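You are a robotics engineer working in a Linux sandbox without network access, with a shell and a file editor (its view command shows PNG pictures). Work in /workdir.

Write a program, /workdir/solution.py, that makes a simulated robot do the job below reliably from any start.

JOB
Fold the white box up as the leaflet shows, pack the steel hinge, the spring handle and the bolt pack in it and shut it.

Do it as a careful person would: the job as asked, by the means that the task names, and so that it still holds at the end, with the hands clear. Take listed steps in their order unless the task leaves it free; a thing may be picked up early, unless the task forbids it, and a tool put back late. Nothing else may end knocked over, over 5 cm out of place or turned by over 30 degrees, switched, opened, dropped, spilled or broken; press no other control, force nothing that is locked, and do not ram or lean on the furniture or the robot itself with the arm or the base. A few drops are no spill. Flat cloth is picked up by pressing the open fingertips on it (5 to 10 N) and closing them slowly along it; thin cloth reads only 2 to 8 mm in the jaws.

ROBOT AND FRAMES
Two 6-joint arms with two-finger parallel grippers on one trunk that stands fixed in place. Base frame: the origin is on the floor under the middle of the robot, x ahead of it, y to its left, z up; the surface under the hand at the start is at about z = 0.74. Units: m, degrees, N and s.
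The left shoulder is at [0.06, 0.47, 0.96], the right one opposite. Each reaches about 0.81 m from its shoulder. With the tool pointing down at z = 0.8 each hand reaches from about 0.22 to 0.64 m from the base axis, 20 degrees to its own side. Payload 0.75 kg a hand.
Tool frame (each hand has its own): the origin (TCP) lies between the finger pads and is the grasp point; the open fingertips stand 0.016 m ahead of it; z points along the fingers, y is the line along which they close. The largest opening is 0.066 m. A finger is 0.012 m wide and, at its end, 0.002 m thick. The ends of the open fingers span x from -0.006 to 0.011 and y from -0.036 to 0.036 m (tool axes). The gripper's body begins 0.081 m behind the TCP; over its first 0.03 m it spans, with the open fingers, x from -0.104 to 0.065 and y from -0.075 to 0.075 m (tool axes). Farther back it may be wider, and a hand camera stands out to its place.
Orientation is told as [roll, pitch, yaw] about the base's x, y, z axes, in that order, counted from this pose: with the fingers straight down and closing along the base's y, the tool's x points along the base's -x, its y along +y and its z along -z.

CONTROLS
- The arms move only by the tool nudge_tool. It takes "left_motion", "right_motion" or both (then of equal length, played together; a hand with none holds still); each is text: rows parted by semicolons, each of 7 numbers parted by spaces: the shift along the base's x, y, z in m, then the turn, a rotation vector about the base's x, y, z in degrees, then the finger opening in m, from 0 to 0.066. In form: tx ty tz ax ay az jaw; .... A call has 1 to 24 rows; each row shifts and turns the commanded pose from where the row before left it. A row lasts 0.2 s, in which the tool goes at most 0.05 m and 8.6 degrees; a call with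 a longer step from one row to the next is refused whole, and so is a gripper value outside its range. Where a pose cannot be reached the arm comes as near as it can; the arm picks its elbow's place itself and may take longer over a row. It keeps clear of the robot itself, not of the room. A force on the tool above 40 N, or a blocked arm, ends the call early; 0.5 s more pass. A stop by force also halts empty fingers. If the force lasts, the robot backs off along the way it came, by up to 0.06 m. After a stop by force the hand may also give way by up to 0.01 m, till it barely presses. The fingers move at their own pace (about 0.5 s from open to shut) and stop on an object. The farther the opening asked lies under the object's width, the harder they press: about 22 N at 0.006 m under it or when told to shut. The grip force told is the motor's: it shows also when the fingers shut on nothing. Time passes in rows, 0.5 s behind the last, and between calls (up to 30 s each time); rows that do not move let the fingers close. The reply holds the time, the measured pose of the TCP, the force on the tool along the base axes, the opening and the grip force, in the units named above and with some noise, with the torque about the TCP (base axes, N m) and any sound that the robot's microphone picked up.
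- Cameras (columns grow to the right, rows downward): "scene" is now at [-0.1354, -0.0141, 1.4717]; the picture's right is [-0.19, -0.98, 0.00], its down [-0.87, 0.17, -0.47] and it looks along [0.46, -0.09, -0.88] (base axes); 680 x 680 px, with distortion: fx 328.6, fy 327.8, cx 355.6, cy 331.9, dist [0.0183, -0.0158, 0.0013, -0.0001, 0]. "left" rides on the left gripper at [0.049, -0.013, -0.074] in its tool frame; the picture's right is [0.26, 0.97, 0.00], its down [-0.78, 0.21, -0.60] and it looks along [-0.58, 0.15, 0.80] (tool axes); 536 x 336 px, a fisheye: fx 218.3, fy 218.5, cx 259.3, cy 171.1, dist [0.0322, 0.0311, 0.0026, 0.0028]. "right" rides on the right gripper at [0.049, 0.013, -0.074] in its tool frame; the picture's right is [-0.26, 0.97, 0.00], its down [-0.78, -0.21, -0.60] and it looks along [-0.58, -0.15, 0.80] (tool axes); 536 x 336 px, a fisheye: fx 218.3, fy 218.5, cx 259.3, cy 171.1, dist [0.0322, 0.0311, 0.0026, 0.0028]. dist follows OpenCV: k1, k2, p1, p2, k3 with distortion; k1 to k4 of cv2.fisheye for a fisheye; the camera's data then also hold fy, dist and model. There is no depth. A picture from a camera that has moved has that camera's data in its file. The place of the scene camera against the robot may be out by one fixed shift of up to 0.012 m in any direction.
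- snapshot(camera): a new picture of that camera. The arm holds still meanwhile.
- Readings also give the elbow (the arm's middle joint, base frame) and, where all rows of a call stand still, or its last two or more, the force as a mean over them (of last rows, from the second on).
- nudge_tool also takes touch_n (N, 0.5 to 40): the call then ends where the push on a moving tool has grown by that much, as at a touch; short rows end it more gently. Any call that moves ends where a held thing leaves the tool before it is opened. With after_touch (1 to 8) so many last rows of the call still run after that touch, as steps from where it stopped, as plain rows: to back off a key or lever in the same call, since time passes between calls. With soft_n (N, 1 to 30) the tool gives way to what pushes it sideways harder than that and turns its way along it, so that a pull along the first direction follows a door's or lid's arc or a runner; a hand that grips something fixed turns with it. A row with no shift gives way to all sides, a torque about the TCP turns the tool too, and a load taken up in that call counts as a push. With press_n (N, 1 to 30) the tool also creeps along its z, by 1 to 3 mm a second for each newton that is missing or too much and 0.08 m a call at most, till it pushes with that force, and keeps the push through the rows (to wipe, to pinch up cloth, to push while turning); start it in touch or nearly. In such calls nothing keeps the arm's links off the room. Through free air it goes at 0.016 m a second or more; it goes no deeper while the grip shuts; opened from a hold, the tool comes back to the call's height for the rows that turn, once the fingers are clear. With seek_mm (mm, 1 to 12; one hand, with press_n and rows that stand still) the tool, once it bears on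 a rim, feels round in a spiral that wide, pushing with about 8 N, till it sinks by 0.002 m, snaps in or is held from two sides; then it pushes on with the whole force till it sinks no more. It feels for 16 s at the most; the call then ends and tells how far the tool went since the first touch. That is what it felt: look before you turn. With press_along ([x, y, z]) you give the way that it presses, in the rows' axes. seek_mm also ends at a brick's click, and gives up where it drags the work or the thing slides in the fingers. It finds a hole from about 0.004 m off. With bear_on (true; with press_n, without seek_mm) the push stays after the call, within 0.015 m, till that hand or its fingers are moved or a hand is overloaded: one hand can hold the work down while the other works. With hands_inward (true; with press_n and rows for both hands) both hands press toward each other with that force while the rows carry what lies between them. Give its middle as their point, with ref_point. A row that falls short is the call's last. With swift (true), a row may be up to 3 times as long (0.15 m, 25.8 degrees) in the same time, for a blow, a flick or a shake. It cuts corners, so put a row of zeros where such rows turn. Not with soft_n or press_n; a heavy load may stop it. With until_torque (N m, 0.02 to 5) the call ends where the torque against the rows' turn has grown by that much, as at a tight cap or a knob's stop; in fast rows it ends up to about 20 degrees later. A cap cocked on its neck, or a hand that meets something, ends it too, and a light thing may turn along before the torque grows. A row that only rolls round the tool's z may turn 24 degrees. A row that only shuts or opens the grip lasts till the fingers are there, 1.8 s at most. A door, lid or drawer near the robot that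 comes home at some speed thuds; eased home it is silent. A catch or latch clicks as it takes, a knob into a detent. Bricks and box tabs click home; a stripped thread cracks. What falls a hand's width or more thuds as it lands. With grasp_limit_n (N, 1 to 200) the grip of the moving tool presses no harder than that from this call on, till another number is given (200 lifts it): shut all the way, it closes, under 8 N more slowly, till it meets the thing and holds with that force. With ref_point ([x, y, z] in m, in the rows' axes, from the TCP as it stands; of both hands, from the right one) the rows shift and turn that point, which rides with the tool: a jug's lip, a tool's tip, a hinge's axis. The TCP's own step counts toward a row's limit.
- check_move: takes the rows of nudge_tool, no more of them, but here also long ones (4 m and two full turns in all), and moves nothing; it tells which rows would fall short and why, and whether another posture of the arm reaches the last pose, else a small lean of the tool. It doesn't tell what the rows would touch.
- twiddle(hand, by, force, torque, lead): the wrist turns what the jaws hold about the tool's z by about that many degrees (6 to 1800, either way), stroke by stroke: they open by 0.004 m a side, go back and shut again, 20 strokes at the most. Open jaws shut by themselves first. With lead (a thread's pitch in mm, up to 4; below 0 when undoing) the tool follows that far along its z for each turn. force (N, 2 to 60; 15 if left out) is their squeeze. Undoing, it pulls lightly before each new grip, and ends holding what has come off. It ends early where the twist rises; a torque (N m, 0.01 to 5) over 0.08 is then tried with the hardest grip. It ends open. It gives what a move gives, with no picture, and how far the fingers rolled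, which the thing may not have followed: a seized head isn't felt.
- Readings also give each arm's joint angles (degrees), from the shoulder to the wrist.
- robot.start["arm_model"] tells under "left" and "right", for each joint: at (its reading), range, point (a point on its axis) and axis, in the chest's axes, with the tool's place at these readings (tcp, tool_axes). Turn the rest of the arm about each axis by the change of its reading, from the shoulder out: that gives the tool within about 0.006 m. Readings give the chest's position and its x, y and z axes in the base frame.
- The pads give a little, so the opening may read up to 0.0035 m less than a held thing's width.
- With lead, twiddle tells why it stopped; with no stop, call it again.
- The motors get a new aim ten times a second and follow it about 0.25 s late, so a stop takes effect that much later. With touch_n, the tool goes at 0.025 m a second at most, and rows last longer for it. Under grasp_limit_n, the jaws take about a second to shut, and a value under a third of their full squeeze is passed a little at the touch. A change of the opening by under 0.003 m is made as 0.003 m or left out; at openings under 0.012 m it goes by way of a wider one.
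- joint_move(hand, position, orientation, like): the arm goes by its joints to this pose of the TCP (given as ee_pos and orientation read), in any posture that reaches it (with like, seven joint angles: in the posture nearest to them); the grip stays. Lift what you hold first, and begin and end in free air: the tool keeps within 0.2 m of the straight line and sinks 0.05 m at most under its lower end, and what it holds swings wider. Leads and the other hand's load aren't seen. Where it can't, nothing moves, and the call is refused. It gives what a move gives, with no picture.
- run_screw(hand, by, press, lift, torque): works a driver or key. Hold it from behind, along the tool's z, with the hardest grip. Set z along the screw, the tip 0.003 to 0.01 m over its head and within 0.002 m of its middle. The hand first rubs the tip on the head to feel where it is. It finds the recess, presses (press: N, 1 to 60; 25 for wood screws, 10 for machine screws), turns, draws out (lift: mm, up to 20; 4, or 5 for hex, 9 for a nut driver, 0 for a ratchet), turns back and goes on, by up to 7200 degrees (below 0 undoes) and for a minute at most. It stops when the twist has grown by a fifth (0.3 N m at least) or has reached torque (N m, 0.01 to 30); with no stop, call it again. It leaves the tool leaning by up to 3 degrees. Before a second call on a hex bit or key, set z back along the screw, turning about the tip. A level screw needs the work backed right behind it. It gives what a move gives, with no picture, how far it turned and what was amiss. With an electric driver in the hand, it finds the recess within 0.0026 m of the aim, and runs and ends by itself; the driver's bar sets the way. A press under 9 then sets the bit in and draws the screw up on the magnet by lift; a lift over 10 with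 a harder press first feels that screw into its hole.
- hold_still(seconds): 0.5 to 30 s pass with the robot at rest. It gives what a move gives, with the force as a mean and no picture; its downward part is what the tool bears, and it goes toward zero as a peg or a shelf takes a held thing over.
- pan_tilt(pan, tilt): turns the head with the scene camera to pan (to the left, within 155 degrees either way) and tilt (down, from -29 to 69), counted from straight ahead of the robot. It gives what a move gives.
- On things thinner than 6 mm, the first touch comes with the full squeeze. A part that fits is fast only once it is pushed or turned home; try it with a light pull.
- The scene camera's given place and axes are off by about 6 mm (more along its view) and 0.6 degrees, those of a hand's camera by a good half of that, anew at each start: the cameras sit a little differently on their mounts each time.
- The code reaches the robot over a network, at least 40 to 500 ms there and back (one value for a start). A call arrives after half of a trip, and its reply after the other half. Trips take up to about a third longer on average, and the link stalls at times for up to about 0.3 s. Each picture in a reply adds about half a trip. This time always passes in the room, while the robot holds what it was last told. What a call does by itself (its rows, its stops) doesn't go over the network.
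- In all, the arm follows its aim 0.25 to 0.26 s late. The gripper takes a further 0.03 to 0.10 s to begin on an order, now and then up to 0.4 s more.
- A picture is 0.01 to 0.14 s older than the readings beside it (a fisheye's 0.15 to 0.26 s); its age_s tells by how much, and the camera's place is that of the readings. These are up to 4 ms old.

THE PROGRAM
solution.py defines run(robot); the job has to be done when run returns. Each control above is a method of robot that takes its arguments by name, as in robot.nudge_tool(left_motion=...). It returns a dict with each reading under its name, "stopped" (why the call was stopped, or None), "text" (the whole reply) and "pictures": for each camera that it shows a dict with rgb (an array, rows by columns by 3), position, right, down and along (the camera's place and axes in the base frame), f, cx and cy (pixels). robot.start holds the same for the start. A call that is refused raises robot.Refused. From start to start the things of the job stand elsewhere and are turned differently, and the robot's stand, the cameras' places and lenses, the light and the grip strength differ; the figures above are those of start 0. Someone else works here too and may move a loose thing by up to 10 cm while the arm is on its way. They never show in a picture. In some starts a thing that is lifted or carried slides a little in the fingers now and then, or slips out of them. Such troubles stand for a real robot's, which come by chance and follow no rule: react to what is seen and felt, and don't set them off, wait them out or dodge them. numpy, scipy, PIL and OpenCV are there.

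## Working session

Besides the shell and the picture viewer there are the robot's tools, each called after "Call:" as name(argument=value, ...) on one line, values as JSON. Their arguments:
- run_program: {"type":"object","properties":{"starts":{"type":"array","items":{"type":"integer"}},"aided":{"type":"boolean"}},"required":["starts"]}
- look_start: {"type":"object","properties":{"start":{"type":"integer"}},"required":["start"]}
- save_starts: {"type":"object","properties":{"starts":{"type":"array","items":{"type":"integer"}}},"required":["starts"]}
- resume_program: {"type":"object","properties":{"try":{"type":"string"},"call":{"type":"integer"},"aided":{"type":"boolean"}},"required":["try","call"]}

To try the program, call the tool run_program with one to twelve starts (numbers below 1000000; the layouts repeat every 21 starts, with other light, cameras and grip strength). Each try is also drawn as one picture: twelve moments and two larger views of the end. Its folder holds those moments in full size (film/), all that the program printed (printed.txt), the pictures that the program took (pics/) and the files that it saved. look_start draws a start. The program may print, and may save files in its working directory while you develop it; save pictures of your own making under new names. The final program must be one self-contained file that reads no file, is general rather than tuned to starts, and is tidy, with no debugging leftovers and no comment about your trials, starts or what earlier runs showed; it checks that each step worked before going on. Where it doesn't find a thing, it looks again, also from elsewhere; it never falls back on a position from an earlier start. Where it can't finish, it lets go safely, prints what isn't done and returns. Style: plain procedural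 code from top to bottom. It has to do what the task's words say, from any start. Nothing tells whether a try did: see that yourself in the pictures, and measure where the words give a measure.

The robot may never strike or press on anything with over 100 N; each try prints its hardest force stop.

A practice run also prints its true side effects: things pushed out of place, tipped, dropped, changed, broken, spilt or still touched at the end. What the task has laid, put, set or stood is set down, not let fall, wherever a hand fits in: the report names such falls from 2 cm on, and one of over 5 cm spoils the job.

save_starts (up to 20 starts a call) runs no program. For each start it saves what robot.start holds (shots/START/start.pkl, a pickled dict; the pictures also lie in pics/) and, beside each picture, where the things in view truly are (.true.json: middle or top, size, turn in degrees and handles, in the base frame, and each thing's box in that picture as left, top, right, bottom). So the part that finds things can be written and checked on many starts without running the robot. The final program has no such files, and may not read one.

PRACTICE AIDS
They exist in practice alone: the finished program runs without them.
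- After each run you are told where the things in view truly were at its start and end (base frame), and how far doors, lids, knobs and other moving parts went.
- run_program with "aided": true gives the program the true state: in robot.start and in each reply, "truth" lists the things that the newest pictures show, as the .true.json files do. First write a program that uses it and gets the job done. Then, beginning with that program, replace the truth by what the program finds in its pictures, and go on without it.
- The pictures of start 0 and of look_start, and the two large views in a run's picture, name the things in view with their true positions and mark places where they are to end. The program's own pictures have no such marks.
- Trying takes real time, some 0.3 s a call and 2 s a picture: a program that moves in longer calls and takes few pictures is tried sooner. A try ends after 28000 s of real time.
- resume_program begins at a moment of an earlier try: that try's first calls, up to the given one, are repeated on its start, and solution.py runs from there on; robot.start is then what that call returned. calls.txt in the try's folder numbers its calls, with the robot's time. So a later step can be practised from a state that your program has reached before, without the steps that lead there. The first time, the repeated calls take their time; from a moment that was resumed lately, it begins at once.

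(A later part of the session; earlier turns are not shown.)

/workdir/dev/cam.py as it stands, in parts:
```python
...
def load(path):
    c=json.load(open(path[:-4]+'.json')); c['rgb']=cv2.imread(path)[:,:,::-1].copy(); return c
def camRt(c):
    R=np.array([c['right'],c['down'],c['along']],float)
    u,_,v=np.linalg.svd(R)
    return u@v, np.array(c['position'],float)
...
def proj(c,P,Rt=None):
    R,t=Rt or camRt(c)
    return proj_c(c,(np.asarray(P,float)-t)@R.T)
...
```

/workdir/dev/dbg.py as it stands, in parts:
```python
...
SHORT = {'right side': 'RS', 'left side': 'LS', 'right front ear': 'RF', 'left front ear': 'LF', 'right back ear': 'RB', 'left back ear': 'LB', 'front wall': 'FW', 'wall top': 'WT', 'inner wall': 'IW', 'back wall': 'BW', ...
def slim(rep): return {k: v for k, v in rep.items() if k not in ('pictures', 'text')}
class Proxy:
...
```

```bash
cd /workdir; cat dev/e6.py
```

```text
DOWN = [0, 0, -1]
def wait(s): S['last'] = S['robot'].hold_still(seconds=s)
def look(): S['box'] = true_box()
def lane(s, n, z=0): return np.array([(s + n) * 0.7071, (s - n) * 0.7071, TABLE + z])
def swing(h, pose, floor=0.0):
    """Waypoints from the present aim to a pose, evenly in the joints and no lower than both ends."""
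    a = S['aim'][h]; q0, q1 = ik(h, *a[:2])[0], ik(h, *pose[:2])[0]
    n = int(np.abs(q1 - q0).max() / 15) + 1; path = []
    for s in np.linspace(0, 1, n + 1)[1:-1]:
        p, R = fk(h, q0 + (q1 - q0) * s)
        p[2] = max(p[2], a[0][2] + (pose[0][2] - a[0][2]) * s)
        path.append((p, R, pose[2], ZERO))
    return path + [pose]
def go(**kw): return move(**{h: swing(h, p) for h, p in kw.items()}, step=0.04, turn=8)
def lift(h, d=(0, 0, 40)):
    move(**{h: shift(h, np.array(d, float))}, step=0.015); p, R = actual(h); place(h, p + [0, 0, 0.003], R)
def hold(h, H, F=8):
    move(**{h: [H(25), H(6)]}, step=0.012); move(**{h: H(6)}, rest=3, press_n=F, press_along=DOWN, bear_on=True)
def setup():
    begin(S['robot']); snap('scene'); look()
    S['offset'] = {'left': np.array([-0.5, 0.11, -0.25, 0.51, 1.72, -0.79]), 'right': np.array([-1.05, 0.69, -0.82, 2.19, 1.36, -2.05])}
    for h in HANDS: S['aim'][h] = actual(h) + (S['aim'][h][2], ZERO)
    S['edge'] = 0.195
    move(left=(np.array([0.36, 0.28, 0.92]), R_DOWN, 0.06, ZERO))
def tow(c, a, y=-47, t0=14, t1=30):
    look(); c0, a0 = S['box']
    H = lambda x, z, t=t0: at(x, y, z, (t, 0), 0, 0.03, -1)
    go(right=H(62, 30)); move(right=H(62, 5), step=0.01)
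    move(right=[H(62, 5), H(92, 5)], step=0.004, press_n=5, press_along=DOWN); log('slot', 'r')
    path = []; start = c0 + rz(a0) @ [0.018, 0, 0]
    for s in np.linspace(0, 1, 9)[1:]:
        S['box'] = (start + (c - start) * s, a0 + (a - a0) * s); path.append(H(75, 5, t0 + (t1 - t0) * s))
    move(right=path, step=0.01, turn=3, press_n=5, press_along=DOWN); log('towed', 'r')
    lift('right', (-10, 0, 40)); log('off', 'r')
def bring():
    tow(lane(0.28, S['edge'] + 0.055), 53); look()
def arc(th, sy, r=42): return sy * (86.5 + r * cs(th)[0]), 1.5 + r * cs(th)[1]
def side1():
    G = lambda th, jaw=0.0, r=16, rise=0.0: grip_side(th, -35, 20, jaw, r, rise)
    LP = lambda z: at(65, 118, z, (-15, -10), 90)
    back = G(42, OPEN, 16, 19); out = lambda d: (back[0] + rz(S['box'][1]) @ np.array(d) / 1000,) + back[1:]
    go(left=LP(60), right=out([0, -45, 50])); move(left=LP(12), right=out([0, -45, 0]), step=0.015)
    move(left=LP(-4), step=0.005); log('tilt', 'l'); print(T['left side']['centre'])
    move(right=back, step=0.01); log('under', 'r'); snap('right')
    move(right=G(42, 0, 16, 19), rest=3); log('pinch', 'r')
    move(left=LP(90), right=G(45, r=19), step=0.01); log('down', 'r')
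    move(right=[G(t, r=19) for t in range(55, 136, 10)], step=0.01, turn=6); log('top', 'r')
    move(right=[G(t, r=19) for t in range(125, 84, -10)], step=0.01, turn=6); log('back', 'r')
    carry(lane(0.31, S['edge'] + 0.07), 48)
def carry(c, a):
    G = lambda jaw=0.0, r=19, rise=0.0: grip_side(85, -35, 20, jaw, r, rise)
    c0, a0 = S['box']; path = []
    for s in np.linspace(0, 1, 5)[1:]:
        S['box'] = (c0 + (c - c0) * s, a0 + (a - a0) * s); path.append(G(rise=1))
    move(right=path, step=0.01, turn=4); log('carried', 'r')
    move(right=G(0.03), rest=2); move(right=G(0.03, 90), step=0.02); log('free')
def side2():
    look()
    L = lambda y, z, ly=-25: at(42, y, z, (-28, ly), 90, 0.04, 1)
    HR = lambda z: at(-25, -3, z, (24, 5), 10)
    go(left=L(160, 80)); go(right=HR(90)); move(left=L(160, -14), step=0.02); hold('right', HR, 10); log('hold', 'r')
    A = lambda th: L(*arc(th, 1), -25 + max(th, 0) / 10)
    move(left=[A(th) for th in list(range(-20, 141, 10)) + [148]], step=0.01); wait(8); log('top', 'lr')
    move(left=[A(th) for th in range(140, 69, -10)] + [L(110, 90, -15)], step=0.012); log('rest')
    L = lambda y, z, ly=-30: at(42, y, z, (-26, ly), 95)
    A = lambda th: L(*arc(th, -1, 44), -30 + (th - 60) / 6)
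    go(left=L(-130, 90)); move(left=L(-130, 45), step=0.015)
    move(left=[A(th) for th in list(range(60, 141, 10)) + [148]], step=0.01); wait(8); log('top', 'lr')
    move(left=[A(th) for th in range(140, 69, -10)] + [L(-110, 90)], step=0.012); lift('right', (0, 0, 80)); log('rest')
def turn_box():
    look(); G = lambda jaw=0.0, r=19: grip_side(87, -35, 20, jaw, r)
    go(right=G(0.04, 90), left=at(130, 130, 130, (0, 0), 90)); move(right=G(0.04), step=0.015); move(right=G(), rest=3)
    carry(lane(0.275, S['edge'] + 0.065), 78)
def ear(h, sx, sy, flip, top, pause=0):
    look(); E = lambda phi, jaw=0.0, z=30: grip_ear(sx, sy, phi, flip, jaw, z)
    go(**{h: E(0, 0.05, 85)}); move(**{h: E(0, 0.05)}, step=0.015); move(**{h: E(0)}, rest=3); log('pinch', h[0])
    move(**{h: [E(t) for t in np.linspace(0, top, 12)]}, step=0.01); log('ear', h[0])
    if pause: wait(pause)
    move(**{h: [E(t) for t in np.linspace(top, 85, 5)]}, step=0.01); move(**{h: E(85, 0.025)}, rest=2); move(**{h: E(85, 0.025, 90)}, step=0.02); log('rest')
def ears_front():
    look(); HR = lambda z: at(-150, -10, z, (10, 0), 90)
    go(right=HR(90)); hold('right', HR, 6)
    ear('left', 1, 1, 0, 148, 8); ear('left', 1, -1, 180, 148, 8); lift('right', (0, 0, 90))
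def ears_back():
    look(); HL = lambda z: at(115, -40, z, (-20, 0), 0)
    go(left=HL(90)); hold('left', HL, 6)
    ear('right', -1, -1, 0, 150, 8); ear('right', -1, 1, 0, 150, 8); lift('left', (0, 0, 90)); snap('scene')
def front():
    look(); HR = lambda z: at(-17, -15, z, (20, 12), -10)
    L = lambda x, y, z, lean, jaw=0.0: at(x, y, z, lean, 0, jaw, -1)
    go(left=L(225, 35, 60, (-50, 5)), right=HR(90)); move(left=L(225, 35, -28, (-50, 5)), step=0.02); hold('right', HR, 10); log('hold', 'r')
    A = lambda th: L(81.5 + (97 - th / 20) * cs(th)[0], 35 - th * 0.3, (97 - th / 20) * cs(th)[1], (-50 + max(th, 0) * 0.4, 5 - th * 0.17))
    move(left=[A(th) for th in (-17, -10, 0, 10)], step=0.008); log('hook', 'l')
    move(left=[A(th) for th in range(20, 51, 10)], step=0.01); log('50', 'l')
    move(left=[A(th) for th in range(60, 81, 10)], step=0.01); log('80', 'l')
def servo(h, poses, tag, gain=0.7, most=0.014, step=0.006):
    extra = np.zeros(3)
    for pose in poses:
        ok = move(**{h: (pose[0] + extra,) + pose[1:]}, step=step)
        miss = pose[0] - actual(h)[0]
        extra = np.clip(extra + gain * miss, -most, most); 
        if not ok: break
    log(tag, h[0])
def B(x, z, jaw=0.0, lean=-10): return at(x, 8, z, (lean, -10), 0, jaw, -1)
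def roll():
    servo('left', [B(x, z, 0.06, -18) for x, z in ((95, 92), (80, 92), (66, 89), (54, 83), (48, 75), (54, 68), (56, 61))], 'roll')
    servo('left', [B(x, z, j / 1000, t) for x, z, j, t in ((58, 54, 60, -15), (56, 46, 58, -12), (54, 38, 52, -9), (54, 30, 42, -6), (59, 23, 30, -4))], 'down', most=0.008)
def click():
    Q = lambda z, t, j: at(77, 8, z, (t, -10), 0, j)
    move(left=[Q(14, 0, 0.04), Q(8, 0, 0.04)], step=0.005, rest=1); log('low', 'l')
    for z, t, j in ((10, -3, .03), (12, -6, 0), (12, -6, 0), (10, 0, 0), (7, 6, 0), (4, 10, 0.0)):
        move(left=Q(z, t, j), step=0.005, rest=2); log('squeeze', 'l')
    move(left=Q(8, 0, 0.03), step=0.005, rest=2); log('open', 'l')
    move(left=Q(80, -10, 0.03), step=0.015); lift('right', (0, 0, 80)); log('off'); snap('scene'); snap('left')
def FRONT(jaw=0.0, z=12): return at(78, -10, z, (0, -12), 0, jaw)
def lid_up():
    look(); R = lambda x, z, t=45: at(x, -40, z, (t, 12), 90)
    go(left=FRONT(0.04, 80), right=R(-375, 90)); move(left=FRONT(0.04), right=R(-360, 20), step=0.015); move(left=FRONT(), rest=3); log('pinch', 'l')
    tip = lambda deg: turned(FRONT(), (81.5, 0, 0), (0, 1, 0), deg)
    move(left=[tip(5), tip(11)], turn=3); log('tipped', 'l'); print(T['lid']['centre'])
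    move(right=R(-305, 20), step=0.015); log('under', 'r')
    A = lambda th, r: R(-81.5 - r * cs(th)[0], r * cs(th)[1])
    move(left=[tip(8), tip(4), tip(0), FRONT(z=10)], right=[A(th, 222) for th in (10, 15, 20, 25)], step=0.015); log('25', 'lr')
    move(right=[A(th, 222 - th / 5) for th in range(35, 96, 10)], step=0.02); log('90', 'lr')
    move(right=[R(-40, 198), R(-12, 188)], step=0.015); log('lid', 'lr'); wait(8)
    move(right=[R(-80, 205), R(-150, 200), R(-230, 185), R(-300, 200, 35)], step=0.02); log('rest'); snap('scene')
def wing(sy, top=115):
    look(); bw, lid = ang('BW'), ang('LID')
    W = lambda phi, jaw=0.0, back=0.0: grip_wing(sy, bw, lid, phi, 0, 1, jaw, back)
    go(right=W(0, 0.06, 80)); move(right=W(0, 0.06), step=0.015); move(right=W(0), rest=3); log('pinch', 'r')
    move(right=[W(t) for t in np.linspace(0, top, 10)], step=0.01); log('wing', 'r'); wait(8)
    move(right=[W(t) for t in np.linspace(top, 60, 5)], step=0.01); move(right=W(60, 0.025), rest=2); move(right=W(60, 0.025, 100), step=0.02); log('rest')
def wings(): wing(-1); wing(1)
def flap():
    bw, lid = ang('BW'), ang('LID')
    F = lambda t, phi, jaw=0.0, back=0.0: grip_flap(bw - 18 * t, lid - 12 * t, phi, -20, 1, jaw, back)
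    go(right=F(0, 0, 0.06, 60)); move(right=F(0, 0, 0.06), step=0.015); move(right=F(0, 0), rest=3); log('pinch', 'r')
    move(right=[F(t, 100 * t) for t in np.linspace(0, 1, 11)], step=0.01); log('flap', 'r'); wait(8)
    move(right=[F(1 - t, 100 - 45 * t) for t in np.linspace(0, 1, 6)], step=0.01); log('back', 'r')
    move(right=F(0, 55, 0.03), rest=2); move(right=F(0, 55, 0.03, 50), step=0.02); log('rest'); snap('scene')
def over(xy, z, heading, lean, jaw):
    R = tool(heading, lean, heading + 90)
    return (np.array([xy[0], xy[1], TABLE + z]) - TIP * R[:, 2], R, jaw, ZERO)
def fetch(h, name, width, z, spot, heading, lean=22):
    t = truth()[name]; xy = np.array(t['centre'][:2]); d = xy - SHOULDER[h][:2]; az = np.degrees(np.arctan2(d[1], d[0]))
    yaw = (t['yaw'] - az + 90) % 180 - 90 + az; wide = min(OPEN, width + 0.03)
    go(**{h: over(xy, 0.09, yaw, lean, wide)}); move(**{h: over(xy, z, yaw, lean, wide)}, step=0.015); move(**{h: over(xy, z, yaw, lean, 0)}, rest=3); log('grip', h[0])
    move(**{h: over(xy, 0.10, yaw, lean, 0)}, step=0.015); wait(0.5); log('lifted', h[0])
    c, a = S['box']; to = (c + rz(a) @ [spot[0] / 1000, spot[1] / 1000, 0])[:2]
    go(**{h: over(to, 0.10, a + heading, lean, 0)}); move(**{h: over(to, z + 0.003, a + heading, lean, 0)}, step=0.012, rest=1); log('down', h[0])
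    j = S['last'][h + '_opening'] + 0.012
    move(**{h: over(to, z + 0.003, a + heading, lean, j)}, rest=2); move(**{h: over(to, 0.11, a + heading, lean, j)}, step=0.02)
def pack():
    lift('left', (0, 0, 90)); snap('scene'); look()
    fetch('left', 'steel hinge', 0.05, 0.001, (-25, 35), 180)
    fetch('left', 'spring handle', 0.024, 0.004, (38, 0), -90, 36)
    go(left=at(130, 100, 150, (-10, -10), 90))
    move(right=shift('right', np.array([0, -60, 60.])))
    fetch('right', 'bolt pack', 0.04, 0.004, (-22, -38), 0, 25)
    move(right=shift('right', np.array([0, -60, 90.]))); go(right=at(-150, -150, 200, (20, 20), 90)); snap('scene'); log('packed')
    for k in ('steel hinge', 'spring handle', 'bolt pack'): print(k, np.round(rz(-S['box'][1]) @ (np.array(T[k]['centre']) - S['box'][0]) * 1000), T[k]['yaw'] - S['box'][1], T[k]['tilt'])
def on_wing(sy, bw, lid, y, u=114, d=30):
    hinge, along, inward = lid_axes(bw, lid); p = hinge + u * along + d * inward
    return at(p[0], sy * y, p[2], (-6, -26) if sy > 0 else (40, 24), -90 if sy > 0 else 75)
def track(tag, gain=0.7, most=0.025, step=0.012, **paths):
    extra = S.setdefault('extra', {})
    for poses in zip(*paths.values()):
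        goals = dict(zip(paths, poses))
        ok = move(**{h: (g[0] + extra.get(h, ZERO),) + g[1:] for h, g in goals.items()}, step=step)
        for h, g in goals.items(): extra[h] = np.clip(extra.get(h, ZERO) + gain * (g[0] - actual(h)[0]), -most, most)
        log(tag, [h[0] for h in paths])
def on_lid(bw, lid, y, u=105, w=-1.5, jaw=0.052, lean=(40, 28)):
    hinge, along, inward = lid_axes(bw, lid); p = hinge + u * along + w * inward
    return at(p[0], y, p[2], lean, -90, jaw, 1)
def PUSH(bw, lid, u=115, w=-1.5, t=45): return on_lid(bw, lid, -25, u, w, 0.0, (t, 12))
def corner(sy, bw, lid, o, w=0, u=105, t=22, jaw=66):
    hinge, along, inward = lid_axes(bw, lid); side = np.array([0, sy, 0])
    psi = min(68, 186 - bw - lid) if sy > 0 else 126 - bw - lid; u += 5 * sy
    across, deep = side * cs(t)[0] + inward * cs(t)[1], inward * cs(t)[0] - side * cs(t)[1]
    d = (jaw * cs(t)[1] - 1.5 - w) / cs(t)[0] - 6 * cs(psi)[1]
    return pose_at(hinge + u * along + (82.5 + o) * side + d * deep - jaw / 2 * across, cs(psi)[0] * deep - cs(psi)[1] * along, across, jaw / 1000)
def raise_lid():
    look(); bw, lid = 25, 10
    go(right=PUSH(bw, lid, 225, 30, 52), left=corner(1, 88, 18, 125, 25)); move(right=[PUSH(bw, lid, 205, -35, 52), PUSH(bw, lid, 135, -25, 52)], step=0.02); log('under', 'r')
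    move(right=[PUSH(b, 12, 135, -10, 52) for b in (45, 60, 75)], step=0.02); log('up', 'r')
    move(right=[PUSH(88, 15, 125), PUSH(92, 22)], step=0.02); log('up', 'r'); wait(4)
    move(right=PUSH(75, 14, w=-25), step=0.02); log('rest'); snap('scene')
def tuck():
    look(); both = lambda *L: dict(left=[corner(1, *k) for k in L], right=[corner(-1, *k) for k in L])
    go(right=corner(-1, 75, 14, 35, 25)); move(right=[corner(-1, 75, 14, 35), corner(-1, 88, 18, 35)], step=0.015); log('in', 'r'); move(left=corner(1, 88, 18, 35, 25), step=0.02)
    for k in ((88, 18, 35), (88, 18, 5), (88, 18, -22), (91, 26, -22), (91, 34, -22), (91, 42, -22), (91, 52, -20), (91, 62, -10)):
        move(**both(k), step=0.01); log('tuck', 'lr'); assert np.linalg.norm(true_box()[0] - S['box'][0]) < 0.03
    move(**both((91, 62, 20, 5), (91, 62, 30, 40)), step=0.012); log('free'); snap('scene')
    if ang('LID') < 48: raise Exception('not in')
def nose(lid, o, w=0, t=22, jaw=66):
    hinge, along, inward = lid_axes(90, lid); side = np.array([0, 1, 0])
    across, deep = along * cs(t)[0] + inward * cs(t)[1], inward * cs(t)[0] - along * cs(t)[1]
    d = (jaw * cs(t)[1] - 1.5 - w) / cs(t)[0]
    return pose_at(hinge + (153 + o) * along + 10 * side + d * deep - jaw / 2 * across, cs(15)[0] * deep - cs(15)[1] * side, across, jaw / 1000)
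def shut():
    look(); STOP = lambda x, z=22: at(x, -10, z, (30, 15), -90)
    go(right=STOP(-125, 70), left=nose(60, 42, 50)); move(right=[STOP(-110), STOP(-88)], left=nose(60, 42, 14), step=0.012); log('stop', 'lr')
    for k, x in (((60, 42, 2), -86), ((61, 22), -82), ((62, 0), -76), ((64, -18), -70), ((70, -20), -70), ((76, -20), -70), ((80, -12), -74), ((80, 12), -86)):
        move(left=nose(*k), right=STOP(x), step=0.008); log('flap', 'lr')
    move(left=nose(80, 15, 40), right=STOP(-120, 60), step=0.012); log('free'); snap('scene')
    if ang('LID') < 74: raise Exception('flap not in')
def press():
    look(); P = lambda z: at(45, 0, z, (-10, -15), 0)
    go(left=P(110)); move(left=[P(80), P(60)], step=0.008); log('press', 'l')
    move(left=P(52), step=0.005, rest=2); log('press', 'l'); move(left=P(42), step=0.005, rest=2); log('press', 'l'); move(left=P(32), step=0.005, rest=2); log('press', 'l'); wait(8)
    move(left=P(120), step=0.015); log('free'); wait(20); snap('scene'); snap('left'); log('later')
STAGES = ['setup', 'bring', 'side1', 'side2', 'turn_box', 'ears_front', 'ears_back', 'front', 'roll', 'click', 'lid_up', 'wings', 'flap', 'pack', 'raise_lid', 'tuck', 'shut']
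```

```bash
cd /workdir; cat dev/cam.py dev/fit0.py dev/an4.py dev/lay.py dev/geo.py dev/opt.py dev/mont.py
```

```text
import numpy as np, cv2, json
def load(path):
    c=json.load(open(path[:-4]+'.json')); c['rgb']=cv2.imread(path)[:,:,::-1].copy(); return c
def camRt(c):
    R=np.array([c['right'],c['down'],c['along']],float)
    u,_,v=np.linalg.svd(R)
    return u@v, np.array(c['position'],float)
def proj_c(c,Q):
    x,y,z=Q[...,0],Q[...,1],Q[...,2]; k=c['dist']
    if c['model']=='fisheye':
        r=np.hypot(x,y)+1e-12; t=np.arctan2(r,z); t2=t*t
        s=t*(1+t2*(k[0]+t2*(k[1]+t2*(k[2]+t2*k[3]))))/r
        a,b=x*s,y*s
    else:
        x=x/z;y=y/z;r2=x*x+y*y;g=1+r2*(k[0]+r2*(k[1]+r2*k[4]))
        a=x*g+2*k[2]*x*y+k[3]*(r2+2*x*x); b=y*g+k[2]*(r2+2*y*y)+2*k[3]*x*y
    return np.stack([a*c['f']+c['cx'],b*c['fy']+c['cy']],-1)
def proj(c,P,Rt=None):
    R,t=Rt or camRt(c)
    return proj_c(c,(np.asarray(P,float)-t)@R.T)
def topdown(c,x0,x1,y0,y1,res,z=0.74,Rt=None):
    X,Y=np.meshgrid(np.arange(x1,x0,-res),np.arange(y1,y0,-res),indexing='ij')
    uv=proj(c,np.stack([X,Y,np.full_like(X,z)],-1),Rt).astype(np.float32)
    return cv2.remap(c['rgb'],uv[...,0],uv[...,1],cv2.INTER_CUBIC)
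from cam import *
from scipy.spatial.transform import Rotation as Rot
from scipy.optimize import least_squares
from scipy.ndimage import map_coordinates, gaussian_filter
half=np.array([(191.5,0),(191.5,31),(194.5,33),(194.5,62),(191.5,64),(191.5,82),(141.5,84.5),(134.5,86.5),(136.8,89),(136.8,128),(118,138),(78.3,138),(78.3,139.5),(-78.3,139.5),(-78.3,138),(-118,138),(-136.8,128),(-136.8,89.5),(-140,83),(-146,100),(-165,116),(-190,127),(-264,127),(-283,83),(-287.5,80),(-331.5,68),(-331.5,0)])/1000
def outline_pts(half,step=0.005):
    P=[];N=[]
    for sg in (1,-1):
        h=half*[1,sg]
        for a,b in zip(h[:-1],h[1:]):
            L=np.linalg.norm(b-a)
            if L<0.012: continue
            d=(b-a)/L; n=np.array([d[1],-d[0]])*sg
            for s in np.arange(0.003,L-0.002,step): P.append(a+s*d);N.append(n)
    return np.array(P),np.array(N)
def fit(c,box,half=half,zt=0.743):
    x,y,a=box; Rb=Rot.from_euler('z',a,degrees=True).as_matrix()
    P,N=outline_pts(half)
    P=np.c_[P,np.zeros(len(P))]@Rb.T+[x,y,zt]; N=np.c_[N,np.zeros(len(N))]@Rb.T
    im=gaussian_filter(c['rgb'].astype(float),(0.7,0.7,0))+2
    R0,t0=camRt(c)
    f=lambda q:(R0@Rot.from_rotvec(q[:3]).as_matrix().T,t0+q[3:])
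    q=np.zeros(6)
    for w in (30,20,12,6,4,3):
        uv=proj(c,P,f(q)); n=proj(c,P+N*0.001,f(q))-uv; n/=np.linalg.norm(n,axis=1)[:,None]
        s=np.arange(-w-3,w+3.01,0.5)
        S=uv[:,None]+s[None,:,None]*n[:,None]
        B=map_coordinates(im[...,2],[S[...,1],S[...,0]],order=1,cval=1);Rr=map_coordinates(im[...,0],[S[...,1],S[...,0]],order=1,cval=1)
        g=(B[:,4:-8]-B[:,8:-4]); ok=(B[:,:-12]/Rr[:,:-12]>0.72)&(B[:,12:]/Rr[:,12:]<0.66)&(B[:,:-12]>55)&(Rr[:,12:]>40)
        g=g*ok; j=g.argmax(1); good=g.max(1)>8
        i=np.arange(len(j)); jj=np.clip(j,1,g.shape[1]-2); gg=(B[:,4:-8]-B[:,8:-4]); a_,b_,c_=gg[i,jj-1],gg[i,jj],gg[i,jj+1]; sub=np.clip(0.5*(a_-c_)/(a_-2*b_+c_-1e-9),-1,1)*0.5
        tgt=uv+(s[6:-6][jj]+sub)[:,None]*n
        r=least_squares(lambda q:np.r_[((proj(c,P[good],f(q))-tgt[good])*n[good]).sum(1),q[:3]/0.1,q[3:]/0.01],q,loss='cauchy',f_scale=max(w/5,0.6));q=r.x
    k=np.abs(r.fun[:-6])<1.0; fit.last=(P[good][k],tgt[good][k],n[good][k])
    return f(q),q,good.sum(),np.median(abs(r.fun))
def rect(c,box,Rt,X0,X1,Y0,Y1,res,z=0.743):
    x,y,a=box; Rb=Rot.from_euler('z',a,degrees=True).as_matrix()
    Y,X=np.meshgrid(np.arange(Y1,Y0,-res),np.arange(X0,X1,res),indexing='ij')
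    uv=proj(c,np.stack([X,Y,0*X],-1)@Rb.T+[x,y,z],Rt).astype(np.float32)
    return cv2.remap(c['rgb'],uv[...,0],uv[...,1],cv2.INTER_CUBIC)
from core import *
import pickle,sys,fit0,cam
from scipy.optimize import least_squares
def reading(h,rep): return np.array(rep[h+"_ee_pos"],float), Rot.from_euler("xyz",rep[h+"_orientation"],degrees=True).as_matrix()@R_DOWN
np.set_printoptions(precision=2,suppress=True,linewidth=200)
exec(open('an2.py').read().split('for run')[0])
for run in ['009_start5','009_start18']:
  L=pickle.load(open(f'../runs/{run}/log.pkl','rb')); T=L[0]['truth']
  b=np.array(T['inner wall']['centre'])-T['lid']['centre'] if 'inner wall' in T else np.array(T['front wall']['centre'])-T['lid']['centre']
  box=(*T['white box']['centre'][:2],np.degrees(np.arctan2(b[1],b[0])))
  for h in HANDS:
    D=[]
    for l in L:
        if l.get('snap')==h:
            c=l['pic']; fit0.fit(c,box,zt=0.7425); q=qmeas(h,l['rep']); p,R=fk(h,q); R0,t0=cam.camRt(c)
            D.append((c,q,grav(h,q),R0@R,R.T@(t0-p),*fit0.fit.last))
    print(run,h,'mount',D[0][4]*1000)
    def res(x,mask,sep=False):
        x=x*mask; out=[]
        for c,q,g,Rm,tm,P,tg,n in D:
            p,R=fk(h,q+x[:6]+x[12:18]*g+x[18:24]*np.tanh(g/0.05))
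            Rc=Rot.from_rotvec(np.radians(x[6:9])).as_matrix()@Rm@R.T; t=p+R@(tm+x[9:12]/1000)
            out.append(((cam.proj(c,P+x[24:27]/1000,(Rc,t))-tg)*n).sum(1))
        if sep: return np.array([np.median(abs(o)) for o in out])
        return np.r_[np.concatenate(out),x/np.r_[[3]*6,[.4]*3,[2]*3,[1,.1,.3,3,3,1],[1]*6,[1]*3]*3]
    for name,idx in [('off+mount',range(12)),('+flex',range(18)),('+lash',range(24)),('+base',range(27))]:
        mask=np.zeros(27);mask[list(idx)]=1
        r=least_squares(res,np.zeros(27),args=(mask,),loss='soft_l1',f_scale=0.5,max_nfev=25); x=r.x*mask
        print('  ',name,'med %.2f'%np.median(abs(r.fun)),'off',x[:6],'mount',x[6:12],'flex',x[13:17],'lash',x[21:23],x[24:] if name=='+base' else '')
    print('     per pic',res(x,mask,True))
import json,glob,numpy as np
for s in range(20):
    t=json.load(open(glob.glob(f'/workdir/shots/{s}/pics/*scene.true.json')[0])) if glob.glob(f'/workdir/shots/{s}/pics/*scene.true.json') else None
    t=t if isinstance(t,list) else t.get('things',t)
    d={x['name']:x for x in t}
    b=d['white box'];c=np.array(b['centre'][:2]);a=np.radians(b['yaw']-90)
    R=np.array([[np.cos(a),np.sin(a)],[-np.sin(a),np.cos(a)]])
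    o='%2d c %.2f %.2f a %3.0f dL %.2f dR %.2f |'%(s,*c,np.degrees(a),np.hypot(*(c-[.06,.47])),np.hypot(*(c-[.06,-.47])))
    for k in ['steel hinge','spring handle','bolt pack','leaflet']:
        if k in d:
            p=np.array(d[k]['centre'][:2]);o+=' %.2f,%5.2f y%4.0f (%4.0f,%4.0f)|'%(*p,d[k]['yaw'],*(R@(p-c)*1000))
        else: o+=' none |'
    print(o)
exec(open('/workdir/dev/core.py').read())
np.set_printoptions(precision=0,suppress=True,linewidth=200)
def spheres(h,pose):
    p,R,jaw=pose[:3]; q,far=ik(h,p,R); _,_,ax,pt=fk(h,q,True); s=1 if h=='right' else -1
    L=[(0,k*(jaw/2+d),z,r) for k in(-1,1) for d,z,r in((.001,.012,.004),(.005,-.005,.008),(.009,-.025,.012),(.014,-.045,.016),(.018,-.065,.02))]
    L+=[(0,y,-.097,.022) for y in(-.055,-.028,0,.028,.055)]+[(.049,s*.013,-.074,.017),(.03,0,-.09,.012),(-.08,0,-.11,.03),(-.05,0,-.13,.02),(0,0,-.13,.03),(0,0,-.165,.03),(0,0,-.2,.035)]
    L=np.array(L); C=p+L[:,:3]@R.T; r=L[:,3]
    t=np.linspace(.1,1,10)[:,None]
    return np.r_[C,pt[3]+(pt[2]-pt[3])*t],np.r_[r,[.035]*3,[.025]*5,.04,.04],q,far
def clear(h,pose):
    C,r,q,far=spheres(h,pose)
    d=np.c_[np.maximum(C[:,0]-.18,0),np.maximum(abs(C[:,2]-.82)-.013,0)]
    deck=(np.hypot(*d.T)-r).min()
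    n=(C[:,0]-C[:,1])*.707; s=(C[:,0]+C[:,1])*.707
    leaf=np.where((s<.36)&(C[:,2]<1.04),(.65+(C[:,2]-.74)*.4-n)*.93-r,1).min()
    return deck*1000,((C[:,2]-r)[10:].min()-.74)*1000,leaf*1000,q,far*1000
def gap(a,b):
    A,ra=spheres('left',a)[:2];B,rb=spheres('right',b)[:2]
    return (np.linalg.norm(A[:,None]-B,axis=2)-ra[:,None]-rb).min()*1000
def chk(tag,left=None,right=None):
    o='%-10s'%tag
    P={h:([v] if isinstance(v,tuple) else v) for h,v in(('left',left),('right',right)) if v is not None}
    for h,v in P.items():
        c=[clear(h,x) for x in v]; Q=np.array([x[3] for x in c])
        o+=' %s deck%4.0f tab%4.0f leaf%4.0f far%4.0f pitch%3.0f..%3.0f q4 %4.0f..%4.0f q6 %4.0f..%4.0f |'%(h[0],min(x[0] for x in c),min(x[1] for x in c),min(x[2] for x in c),max(x[4] for x in c),Q[:,4].min(),Q[:,4].max(),Q[:,3].min(),Q[:,3].max(),Q[:,5].min(),Q[:,5].max())
    if len(P)==2: o+=' gap %.0f'%min(gap(a,b) for a in P['left'] for b in P['right'])
    print(o)
def cs(th): return np.cos(np.radians(th)), np.sin(np.radians(th))
def put(s,n,a=45): S['box']=(np.array([(s+n)*.7071,(s-n)*.7071,.74]),a)
from geo import *
from scipy.optimize import differential_evolution, minimize
def P(x,y,z,lx,ly,ja,jaw=0.,side=0): return at(x,y,z,(lx,ly),ja,jaw,side)
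def margins(left,right):
    m=[];sp={}
    for h,v in (('left',left),('right',right)):
        if not v: continue
        sp[h]=[spheres(h,x) for x in v]
        for C,r,q,far in sp[h]:
            d=np.hypot(np.maximum(C[:,0]-.18,0),np.maximum(abs(C[:,2]-.82)-.013,0))
            n=(C[:,0]-C[:,1])*.707; s=(C[:,0]+C[:,1])*.707
            leaf=np.where((s<.40)&(C[:,2]<1.04),(.62+(C[:,2]-.74)*.4-n)*.93-r,1).min()
            tab=np.where(n+r>.18,C[:,2]-r-.74,1)[10:].min()
            m+=[(d-r).min()*1000,tab*1000+20,leaf*1000,(.606-far)*1000+15,(q[4]-10)*2.5,(115-q[4])*2.5,(175-abs(q[5]))*1.5,(120-abs(q[3]))]
    if len(sp)==2:
        A=np.concatenate([x[0] for x in sp['left']]);ra=np.concatenate([x[1] for x in sp['left']]);B=np.concatenate([x[0] for x in sp['right']]);rb=np.concatenate([x[1] for x in sp['right']])
        m.append((np.linalg.norm(A[:,None]-B,axis=2)-ra[:,None]-rb).min()*1000)
    return np.array(m)
def best(tag,f,bounds,cap=45,reg=None,tries=5):
    b=np.array(bounds,float); rng=np.random.default_rng(0)
    def cost(u):
        v=b[:,0]+(b[:,1]-b[:,0])*u; m=margins(*f(*v))
        return np.log(np.exp(-np.minimum(m,cap+20)/5).sum())*5+(reg(*v) if reg else 0)
    U=rng.random((150,len(b))); U=U[np.argsort([cost(u) for u in U])[:tries]]
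    R=sorted((minimize(cost,u,bounds=[(0,1)]*len(b),method='L-BFGS-B',options=dict(maxiter=25,eps=1e-3)) for u in U),key=lambda r:r.fun)
    for r in R[:2]:
        v=b[:,0]+(b[:,1]-b[:,0])*r.x; L,Rr=f(*v); print(tag,v,'min %.0f'%margins(L,Rr).min()); chk('',L or None,Rr or None)
def walls(h,pose,W):
    C,r=spheres(h,pose)[:2]; c,a=S['box']; Q=(C-c)@rz(a)*1000
    return min((np.linalg.norm(np.maximum(np.maximum(np.array(lo)-Q,Q-np.array(hi)),0),axis=1)-r*1000).min() for lo,hi in W)
TRAY=[((-78,85,0),(78,96,53)),((-78,-96,0),(78,-85,53)),((-84,28,0),(-72,90,60)),((-84,-90,0),(-72,-28,60))]
import cv2, numpy as np, sys
def mont(files, out, cols=2, scale=1.0, rot=False, gain=1.0):
    ims=[]
    for f in files:
        im=cv2.imread(f)
        if rot: im=im[::-1,::-1]
        im=cv2.resize(im,None,fx=scale,fy=scale,interpolation=cv2.INTER_CUBIC if scale>1 else cv2.INTER_AREA)
        if gain!=1: im=np.clip(255*(im/255.)**(1/gain),0,255).astype(np.uint8)
        cv2.putText(im,f.split('/')[-1][:-4],(5,18),0,0.55,(0,255,255),1)
        ims.append(im)
    H=max(i.shape[0] for i in ims);W=max(i.shape[1] for i in ims)
    ims=[cv2.copyMakeBorder(i,0,H-i.shape[0],0,W-i.shape[1],0) for i in ims]
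    while len(ims)%cols: ims.append(np.zeros_like(ims[0]))
    cv2.imwrite(out,np.vstack([np.hstack(ims[i:i+cols]) for i in range(0,len(ims),cols)]))
if __name__=='__main__':
    import argparse
    a=argparse.ArgumentParser();a.add_argument('files',nargs='+');a.add_argument('-o',default='/workdir/dev/m.png');a.add_argument('-c',type=int,default=2);a.add_argument('-s',type=float,default=1);a.add_argument('-r',action='store_true');a.add_argument('-g',type=float,default=1)
    a=a.parse_args();mont(a.files,a.o,a.c,a.s,a.r,a.g)
```

View /workdir/start0/pics/000_scene.png

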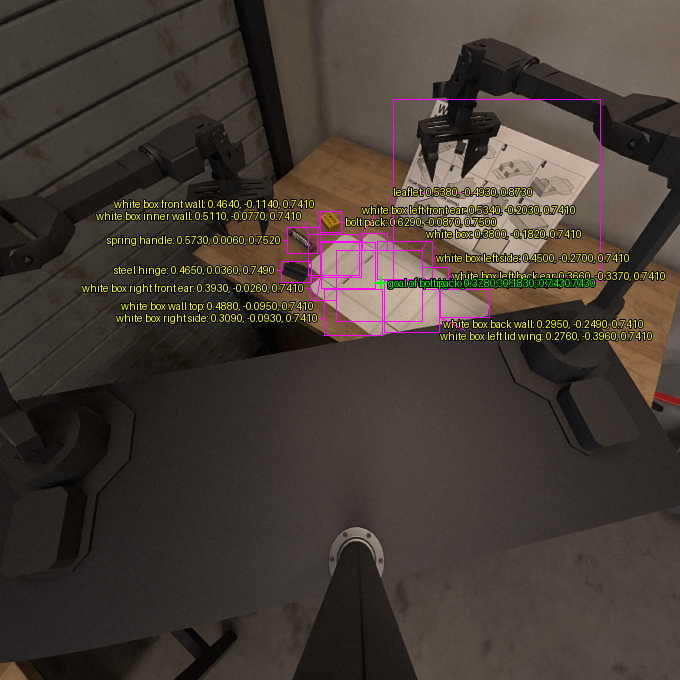

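```bash
cd /workdir/dev; cat > v1.py <<'E'
from cam import *
import glob,pickle
ims=[]
for s in range(20):
    c=pickle.load(open(f'../shots/{s}/start.pkl','rb'))['pictures']['scene']
    R,t=camRt(c)
    res=0.0025
    N,Sg=np.meshgrid(np.arange(0.75,0.10,-res),np.arange(0.78,-0.2,-res),indexing='ij')
    P=np.stack([(Sg+N)*.7071,(Sg-N)*.7071,0*N+.742],-1)
    uv=proj(c,P).astype(np.float32)
    im=cv2.remap(np.asarray(c['rgb']),uv[...,0],uv[...,1],cv2.INTER_CUBIC)[:,:,::-1].copy()
    cv2.putText(im,str(s),(5,18),0,0.55,(0,255,255),1); ims.append(im)
    if s==0: print(c.keys())
cv2.imwrite('m.png',np.vstack([np.hstack(ims[i:i+4]) for i in range(0,20,4)]))
E
python3 v1.py; python3 lay.py; ls ../runs | tail -60 | tr '\n' ' '; ls ../runs/051_start5 ../runs/051_start5/pics
```

```text
dict_keys(['position', 'right', 'down', 'along', 'f', 'cx', 'cy', 'fy', 'dist', 'model', 'age_s', 'rgb'])
 0 c 0.38 -0.18 a  39 dL 0.73 dR 0.43 | 0.47, 0.04 y-128 ( 203, 116)| 0.57, 0.01 y-145 ( 268,  25)| 0.63,-0.09 y-159 ( 253, -83)| 0.54,-0.49 y-141 ( -73,-341)|
 1 c 0.39 -0.22 a  42 dL 0.77 dR 0.42 | 0.42, 0.06 y-133 ( 206, 193)| 0.55,-0.00 y-154 ( 266,  54)| 0.64,-0.12 y -98 ( 245, -94)| none |
 2 c 0.26 -0.17 a  47 dL 0.67 dR 0.36 | 0.46, 0.07 y-119 ( 310,  21)| 0.53, 0.03 y-145 ( 333, -54)| 0.52,-0.08 y-112 ( 245,-128)| 0.51,-0.52 y-139 ( -81,-419)|
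 3 c 0.34 -0.29 a  44 dL 0.81 dR 0.33 | 0.48, 0.04 y-159 ( 328, 144)| 0.52,-0.04 y-131 ( 303,  56)| 0.64,-0.12 y-121 ( 335, -87)| 0.58,-0.45 y-141 (  67,-282)|
 4 c 0.33 -0.27 a  20 dL 0.79 dR 0.34 | 0.51, 0.08 y-147 ( 283, 272)| 0.38, 0.02 y-164 ( 144, 252)| 0.50,-0.06 y-135 ( 234, 143)| 0.48,-0.54 y-131 (  49,-300)|
 5 c 0.40 -0.15 a  46 dL 0.70 dR 0.47 | 0.55, 0.13 y-122 ( 302,  82)| 0.58, 0.01 y-151 ( 244, -23)| 0.63,-0.17 y-111 ( 142,-186)| 0.50,-0.49 y-136 (-177,-318)|
 6 c 0.35 -0.12 a  37 dL 0.66 dR 0.45 | 0.46, 0.10 y-140 ( 216, 118)| 0.56, 0.05 y-167 ( 266,  20)| 0.60,-0.18 y-115 ( 161,-189)| none |
 7 c 0.35 -0.20 a  61 dL 0.73 dR 0.40 | 0.47, 0.04 y-139 ( 271,  15)| 0.56, 0.02 y-135 ( 290, -71)| 0.61,-0.07 y-155 ( 236,-158)| none |
 8 c 0.34 -0.28 a  13 dL 0.80 dR 0.34 | 0.52, 0.08 y-129 ( 254, 303)| 0.56,-0.02 y-148 ( 269, 199)| 0.61,-0.11 y-102 ( 300,  97)| 0.61,-0.40 y-128 ( 241,-181)|
 9 c 0.31 -0.26 a  12 dL 0.78 dR 0.33 | 0.38, 0.02 y-171 ( 124, 260)| 0.53, 0.02 y-106 ( 269, 236)| 0.59,-0.18 y-148 ( 288,  19)| 0.51,-0.55 y-132 ( 135,-318)|
10 c 0.35 -0.21 a  55 dL 0.74 dR 0.39 | 0.36, 0.01 y-115 ( 185, 119)| 0.48, 0.04 y-123 ( 281,  38)| 0.59,-0.06 y-158 ( 259,-103)| 0.64,-0.42 y-134 (  -9,-357)|
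11 c 0.40 -0.24 a  37 dL 0.79 dR 0.41 | 0.48, 0.03 y-133 ( 228, 173)| 0.57, 0.02 y-152 ( 292, 105)| 0.63,-0.07 y-112 ( 286,   1)| 0.61,-0.45 y-142 (  41,-288)|
12 c 0.30 -0.25 a  36 dL 0.76 dR 0.32 | 0.48, 0.04 y-138 ( 318, 118)| 0.56, 0.01 y-126 ( 371,  55)| 0.59,-0.10 y-150 ( 330, -53)| 0.55,-0.49 y-137 (  66,-347)|
13 c 0.31 -0.18 a  56 dL 0.70 dR 0.38 | 0.47, 0.10 y-127 ( 325,  20)| 0.54,-0.04 y-137 ( 246,-116)| 0.58,-0.18 y-117 ( 155,-226)| 0.60,-0.41 y-136 ( -25,-378)|
14 c 0.32 -0.22 a  28 dL 0.74 dR 0.36 | 0.47, 0.09 y-160 ( 282, 201)| 0.52, 0.01 y-154 ( 290, 107)| 0.60,-0.17 y-167 ( 268, -89)| 0.53,-0.53 y-138 (  37,-371)|
15 c 0.36 -0.19 a  81 dL 0.73 dR 0.41 | 0.48, 0.03 y-109 ( 236, -75)| 0.55,-0.00 y-130 ( 213,-155)| 0.62,-0.16 y-126 (  72,-248)| 0.51,-0.55 y-130 (-329,-200)|
16 c 0.36 -0.17 a  61 dL 0.71 dR 0.42 | 0.52, 0.12 y-107 ( 331,   6)| 0.59, 0.06 y-119 ( 318, -87)| 0.60,-0.20 y-149 (  93,-221)| none |
17 c 0.40 -0.26 a  18 dL 0.80 dR 0.40 | 0.46, 0.04 y-127 ( 150, 269)| 0.56, 0.00 y-116 ( 234, 202)| 0.62,-0.11 y-130 ( 260,  69)| 0.60,-0.47 y-141 ( 128,-261)|
18 c 0.36 -0.15 a  45 dL 0.69 dR 0.44 | 0.44, 0.08 y-148 ( 222, 107)| 0.59, 0.11 y-171 ( 344,  26)| 0.65,-0.12 y-166 ( 220,-182)| none |
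19 c 0.41 -0.23 a  34 dL 0.78 dR 0.43 | 0.40, 0.06 y-146 ( 152, 241)| 0.50,-0.02 y-120 ( 195, 123)| 0.59,-0.04 y -92 ( 252,  58)| none |
002_start0 003_start0 004_start0 005_start5 006_start5 007_start5 008_start0 008_start5 009_start18 009_start5 010_start5 011_start5 012_start5 013_start5 014_start5 015_start5 016_start5 017_start5 018_start5 019_start5 020_start5 021_start5 022_start5 023_start5 024_start5 025_start5 026_start5 027_start5 028_start5 029_start5 030_start5 031_start5 032_start5 033_start5 034_start5 035_start5 036_start5 037_start5 038_start5 039_start5 040_start5 041_start5 042_start5 043_start5 044_start5 045_start5 046_start5 047_start5 048_start5 049_start5 050_start5 051_start5 ../runs/051_start5:
calls.txt
film
film.png
log.pkl
pics
printed.txt
solution.py
states.pkl

../runs/051_start5/pics:
270_scene.json
270_scene.png
271_scene.json
271_scene.png
283_scene.json
283_scene.png
293_scene.json
293_scene.png
294_left.json
294_left.png
```

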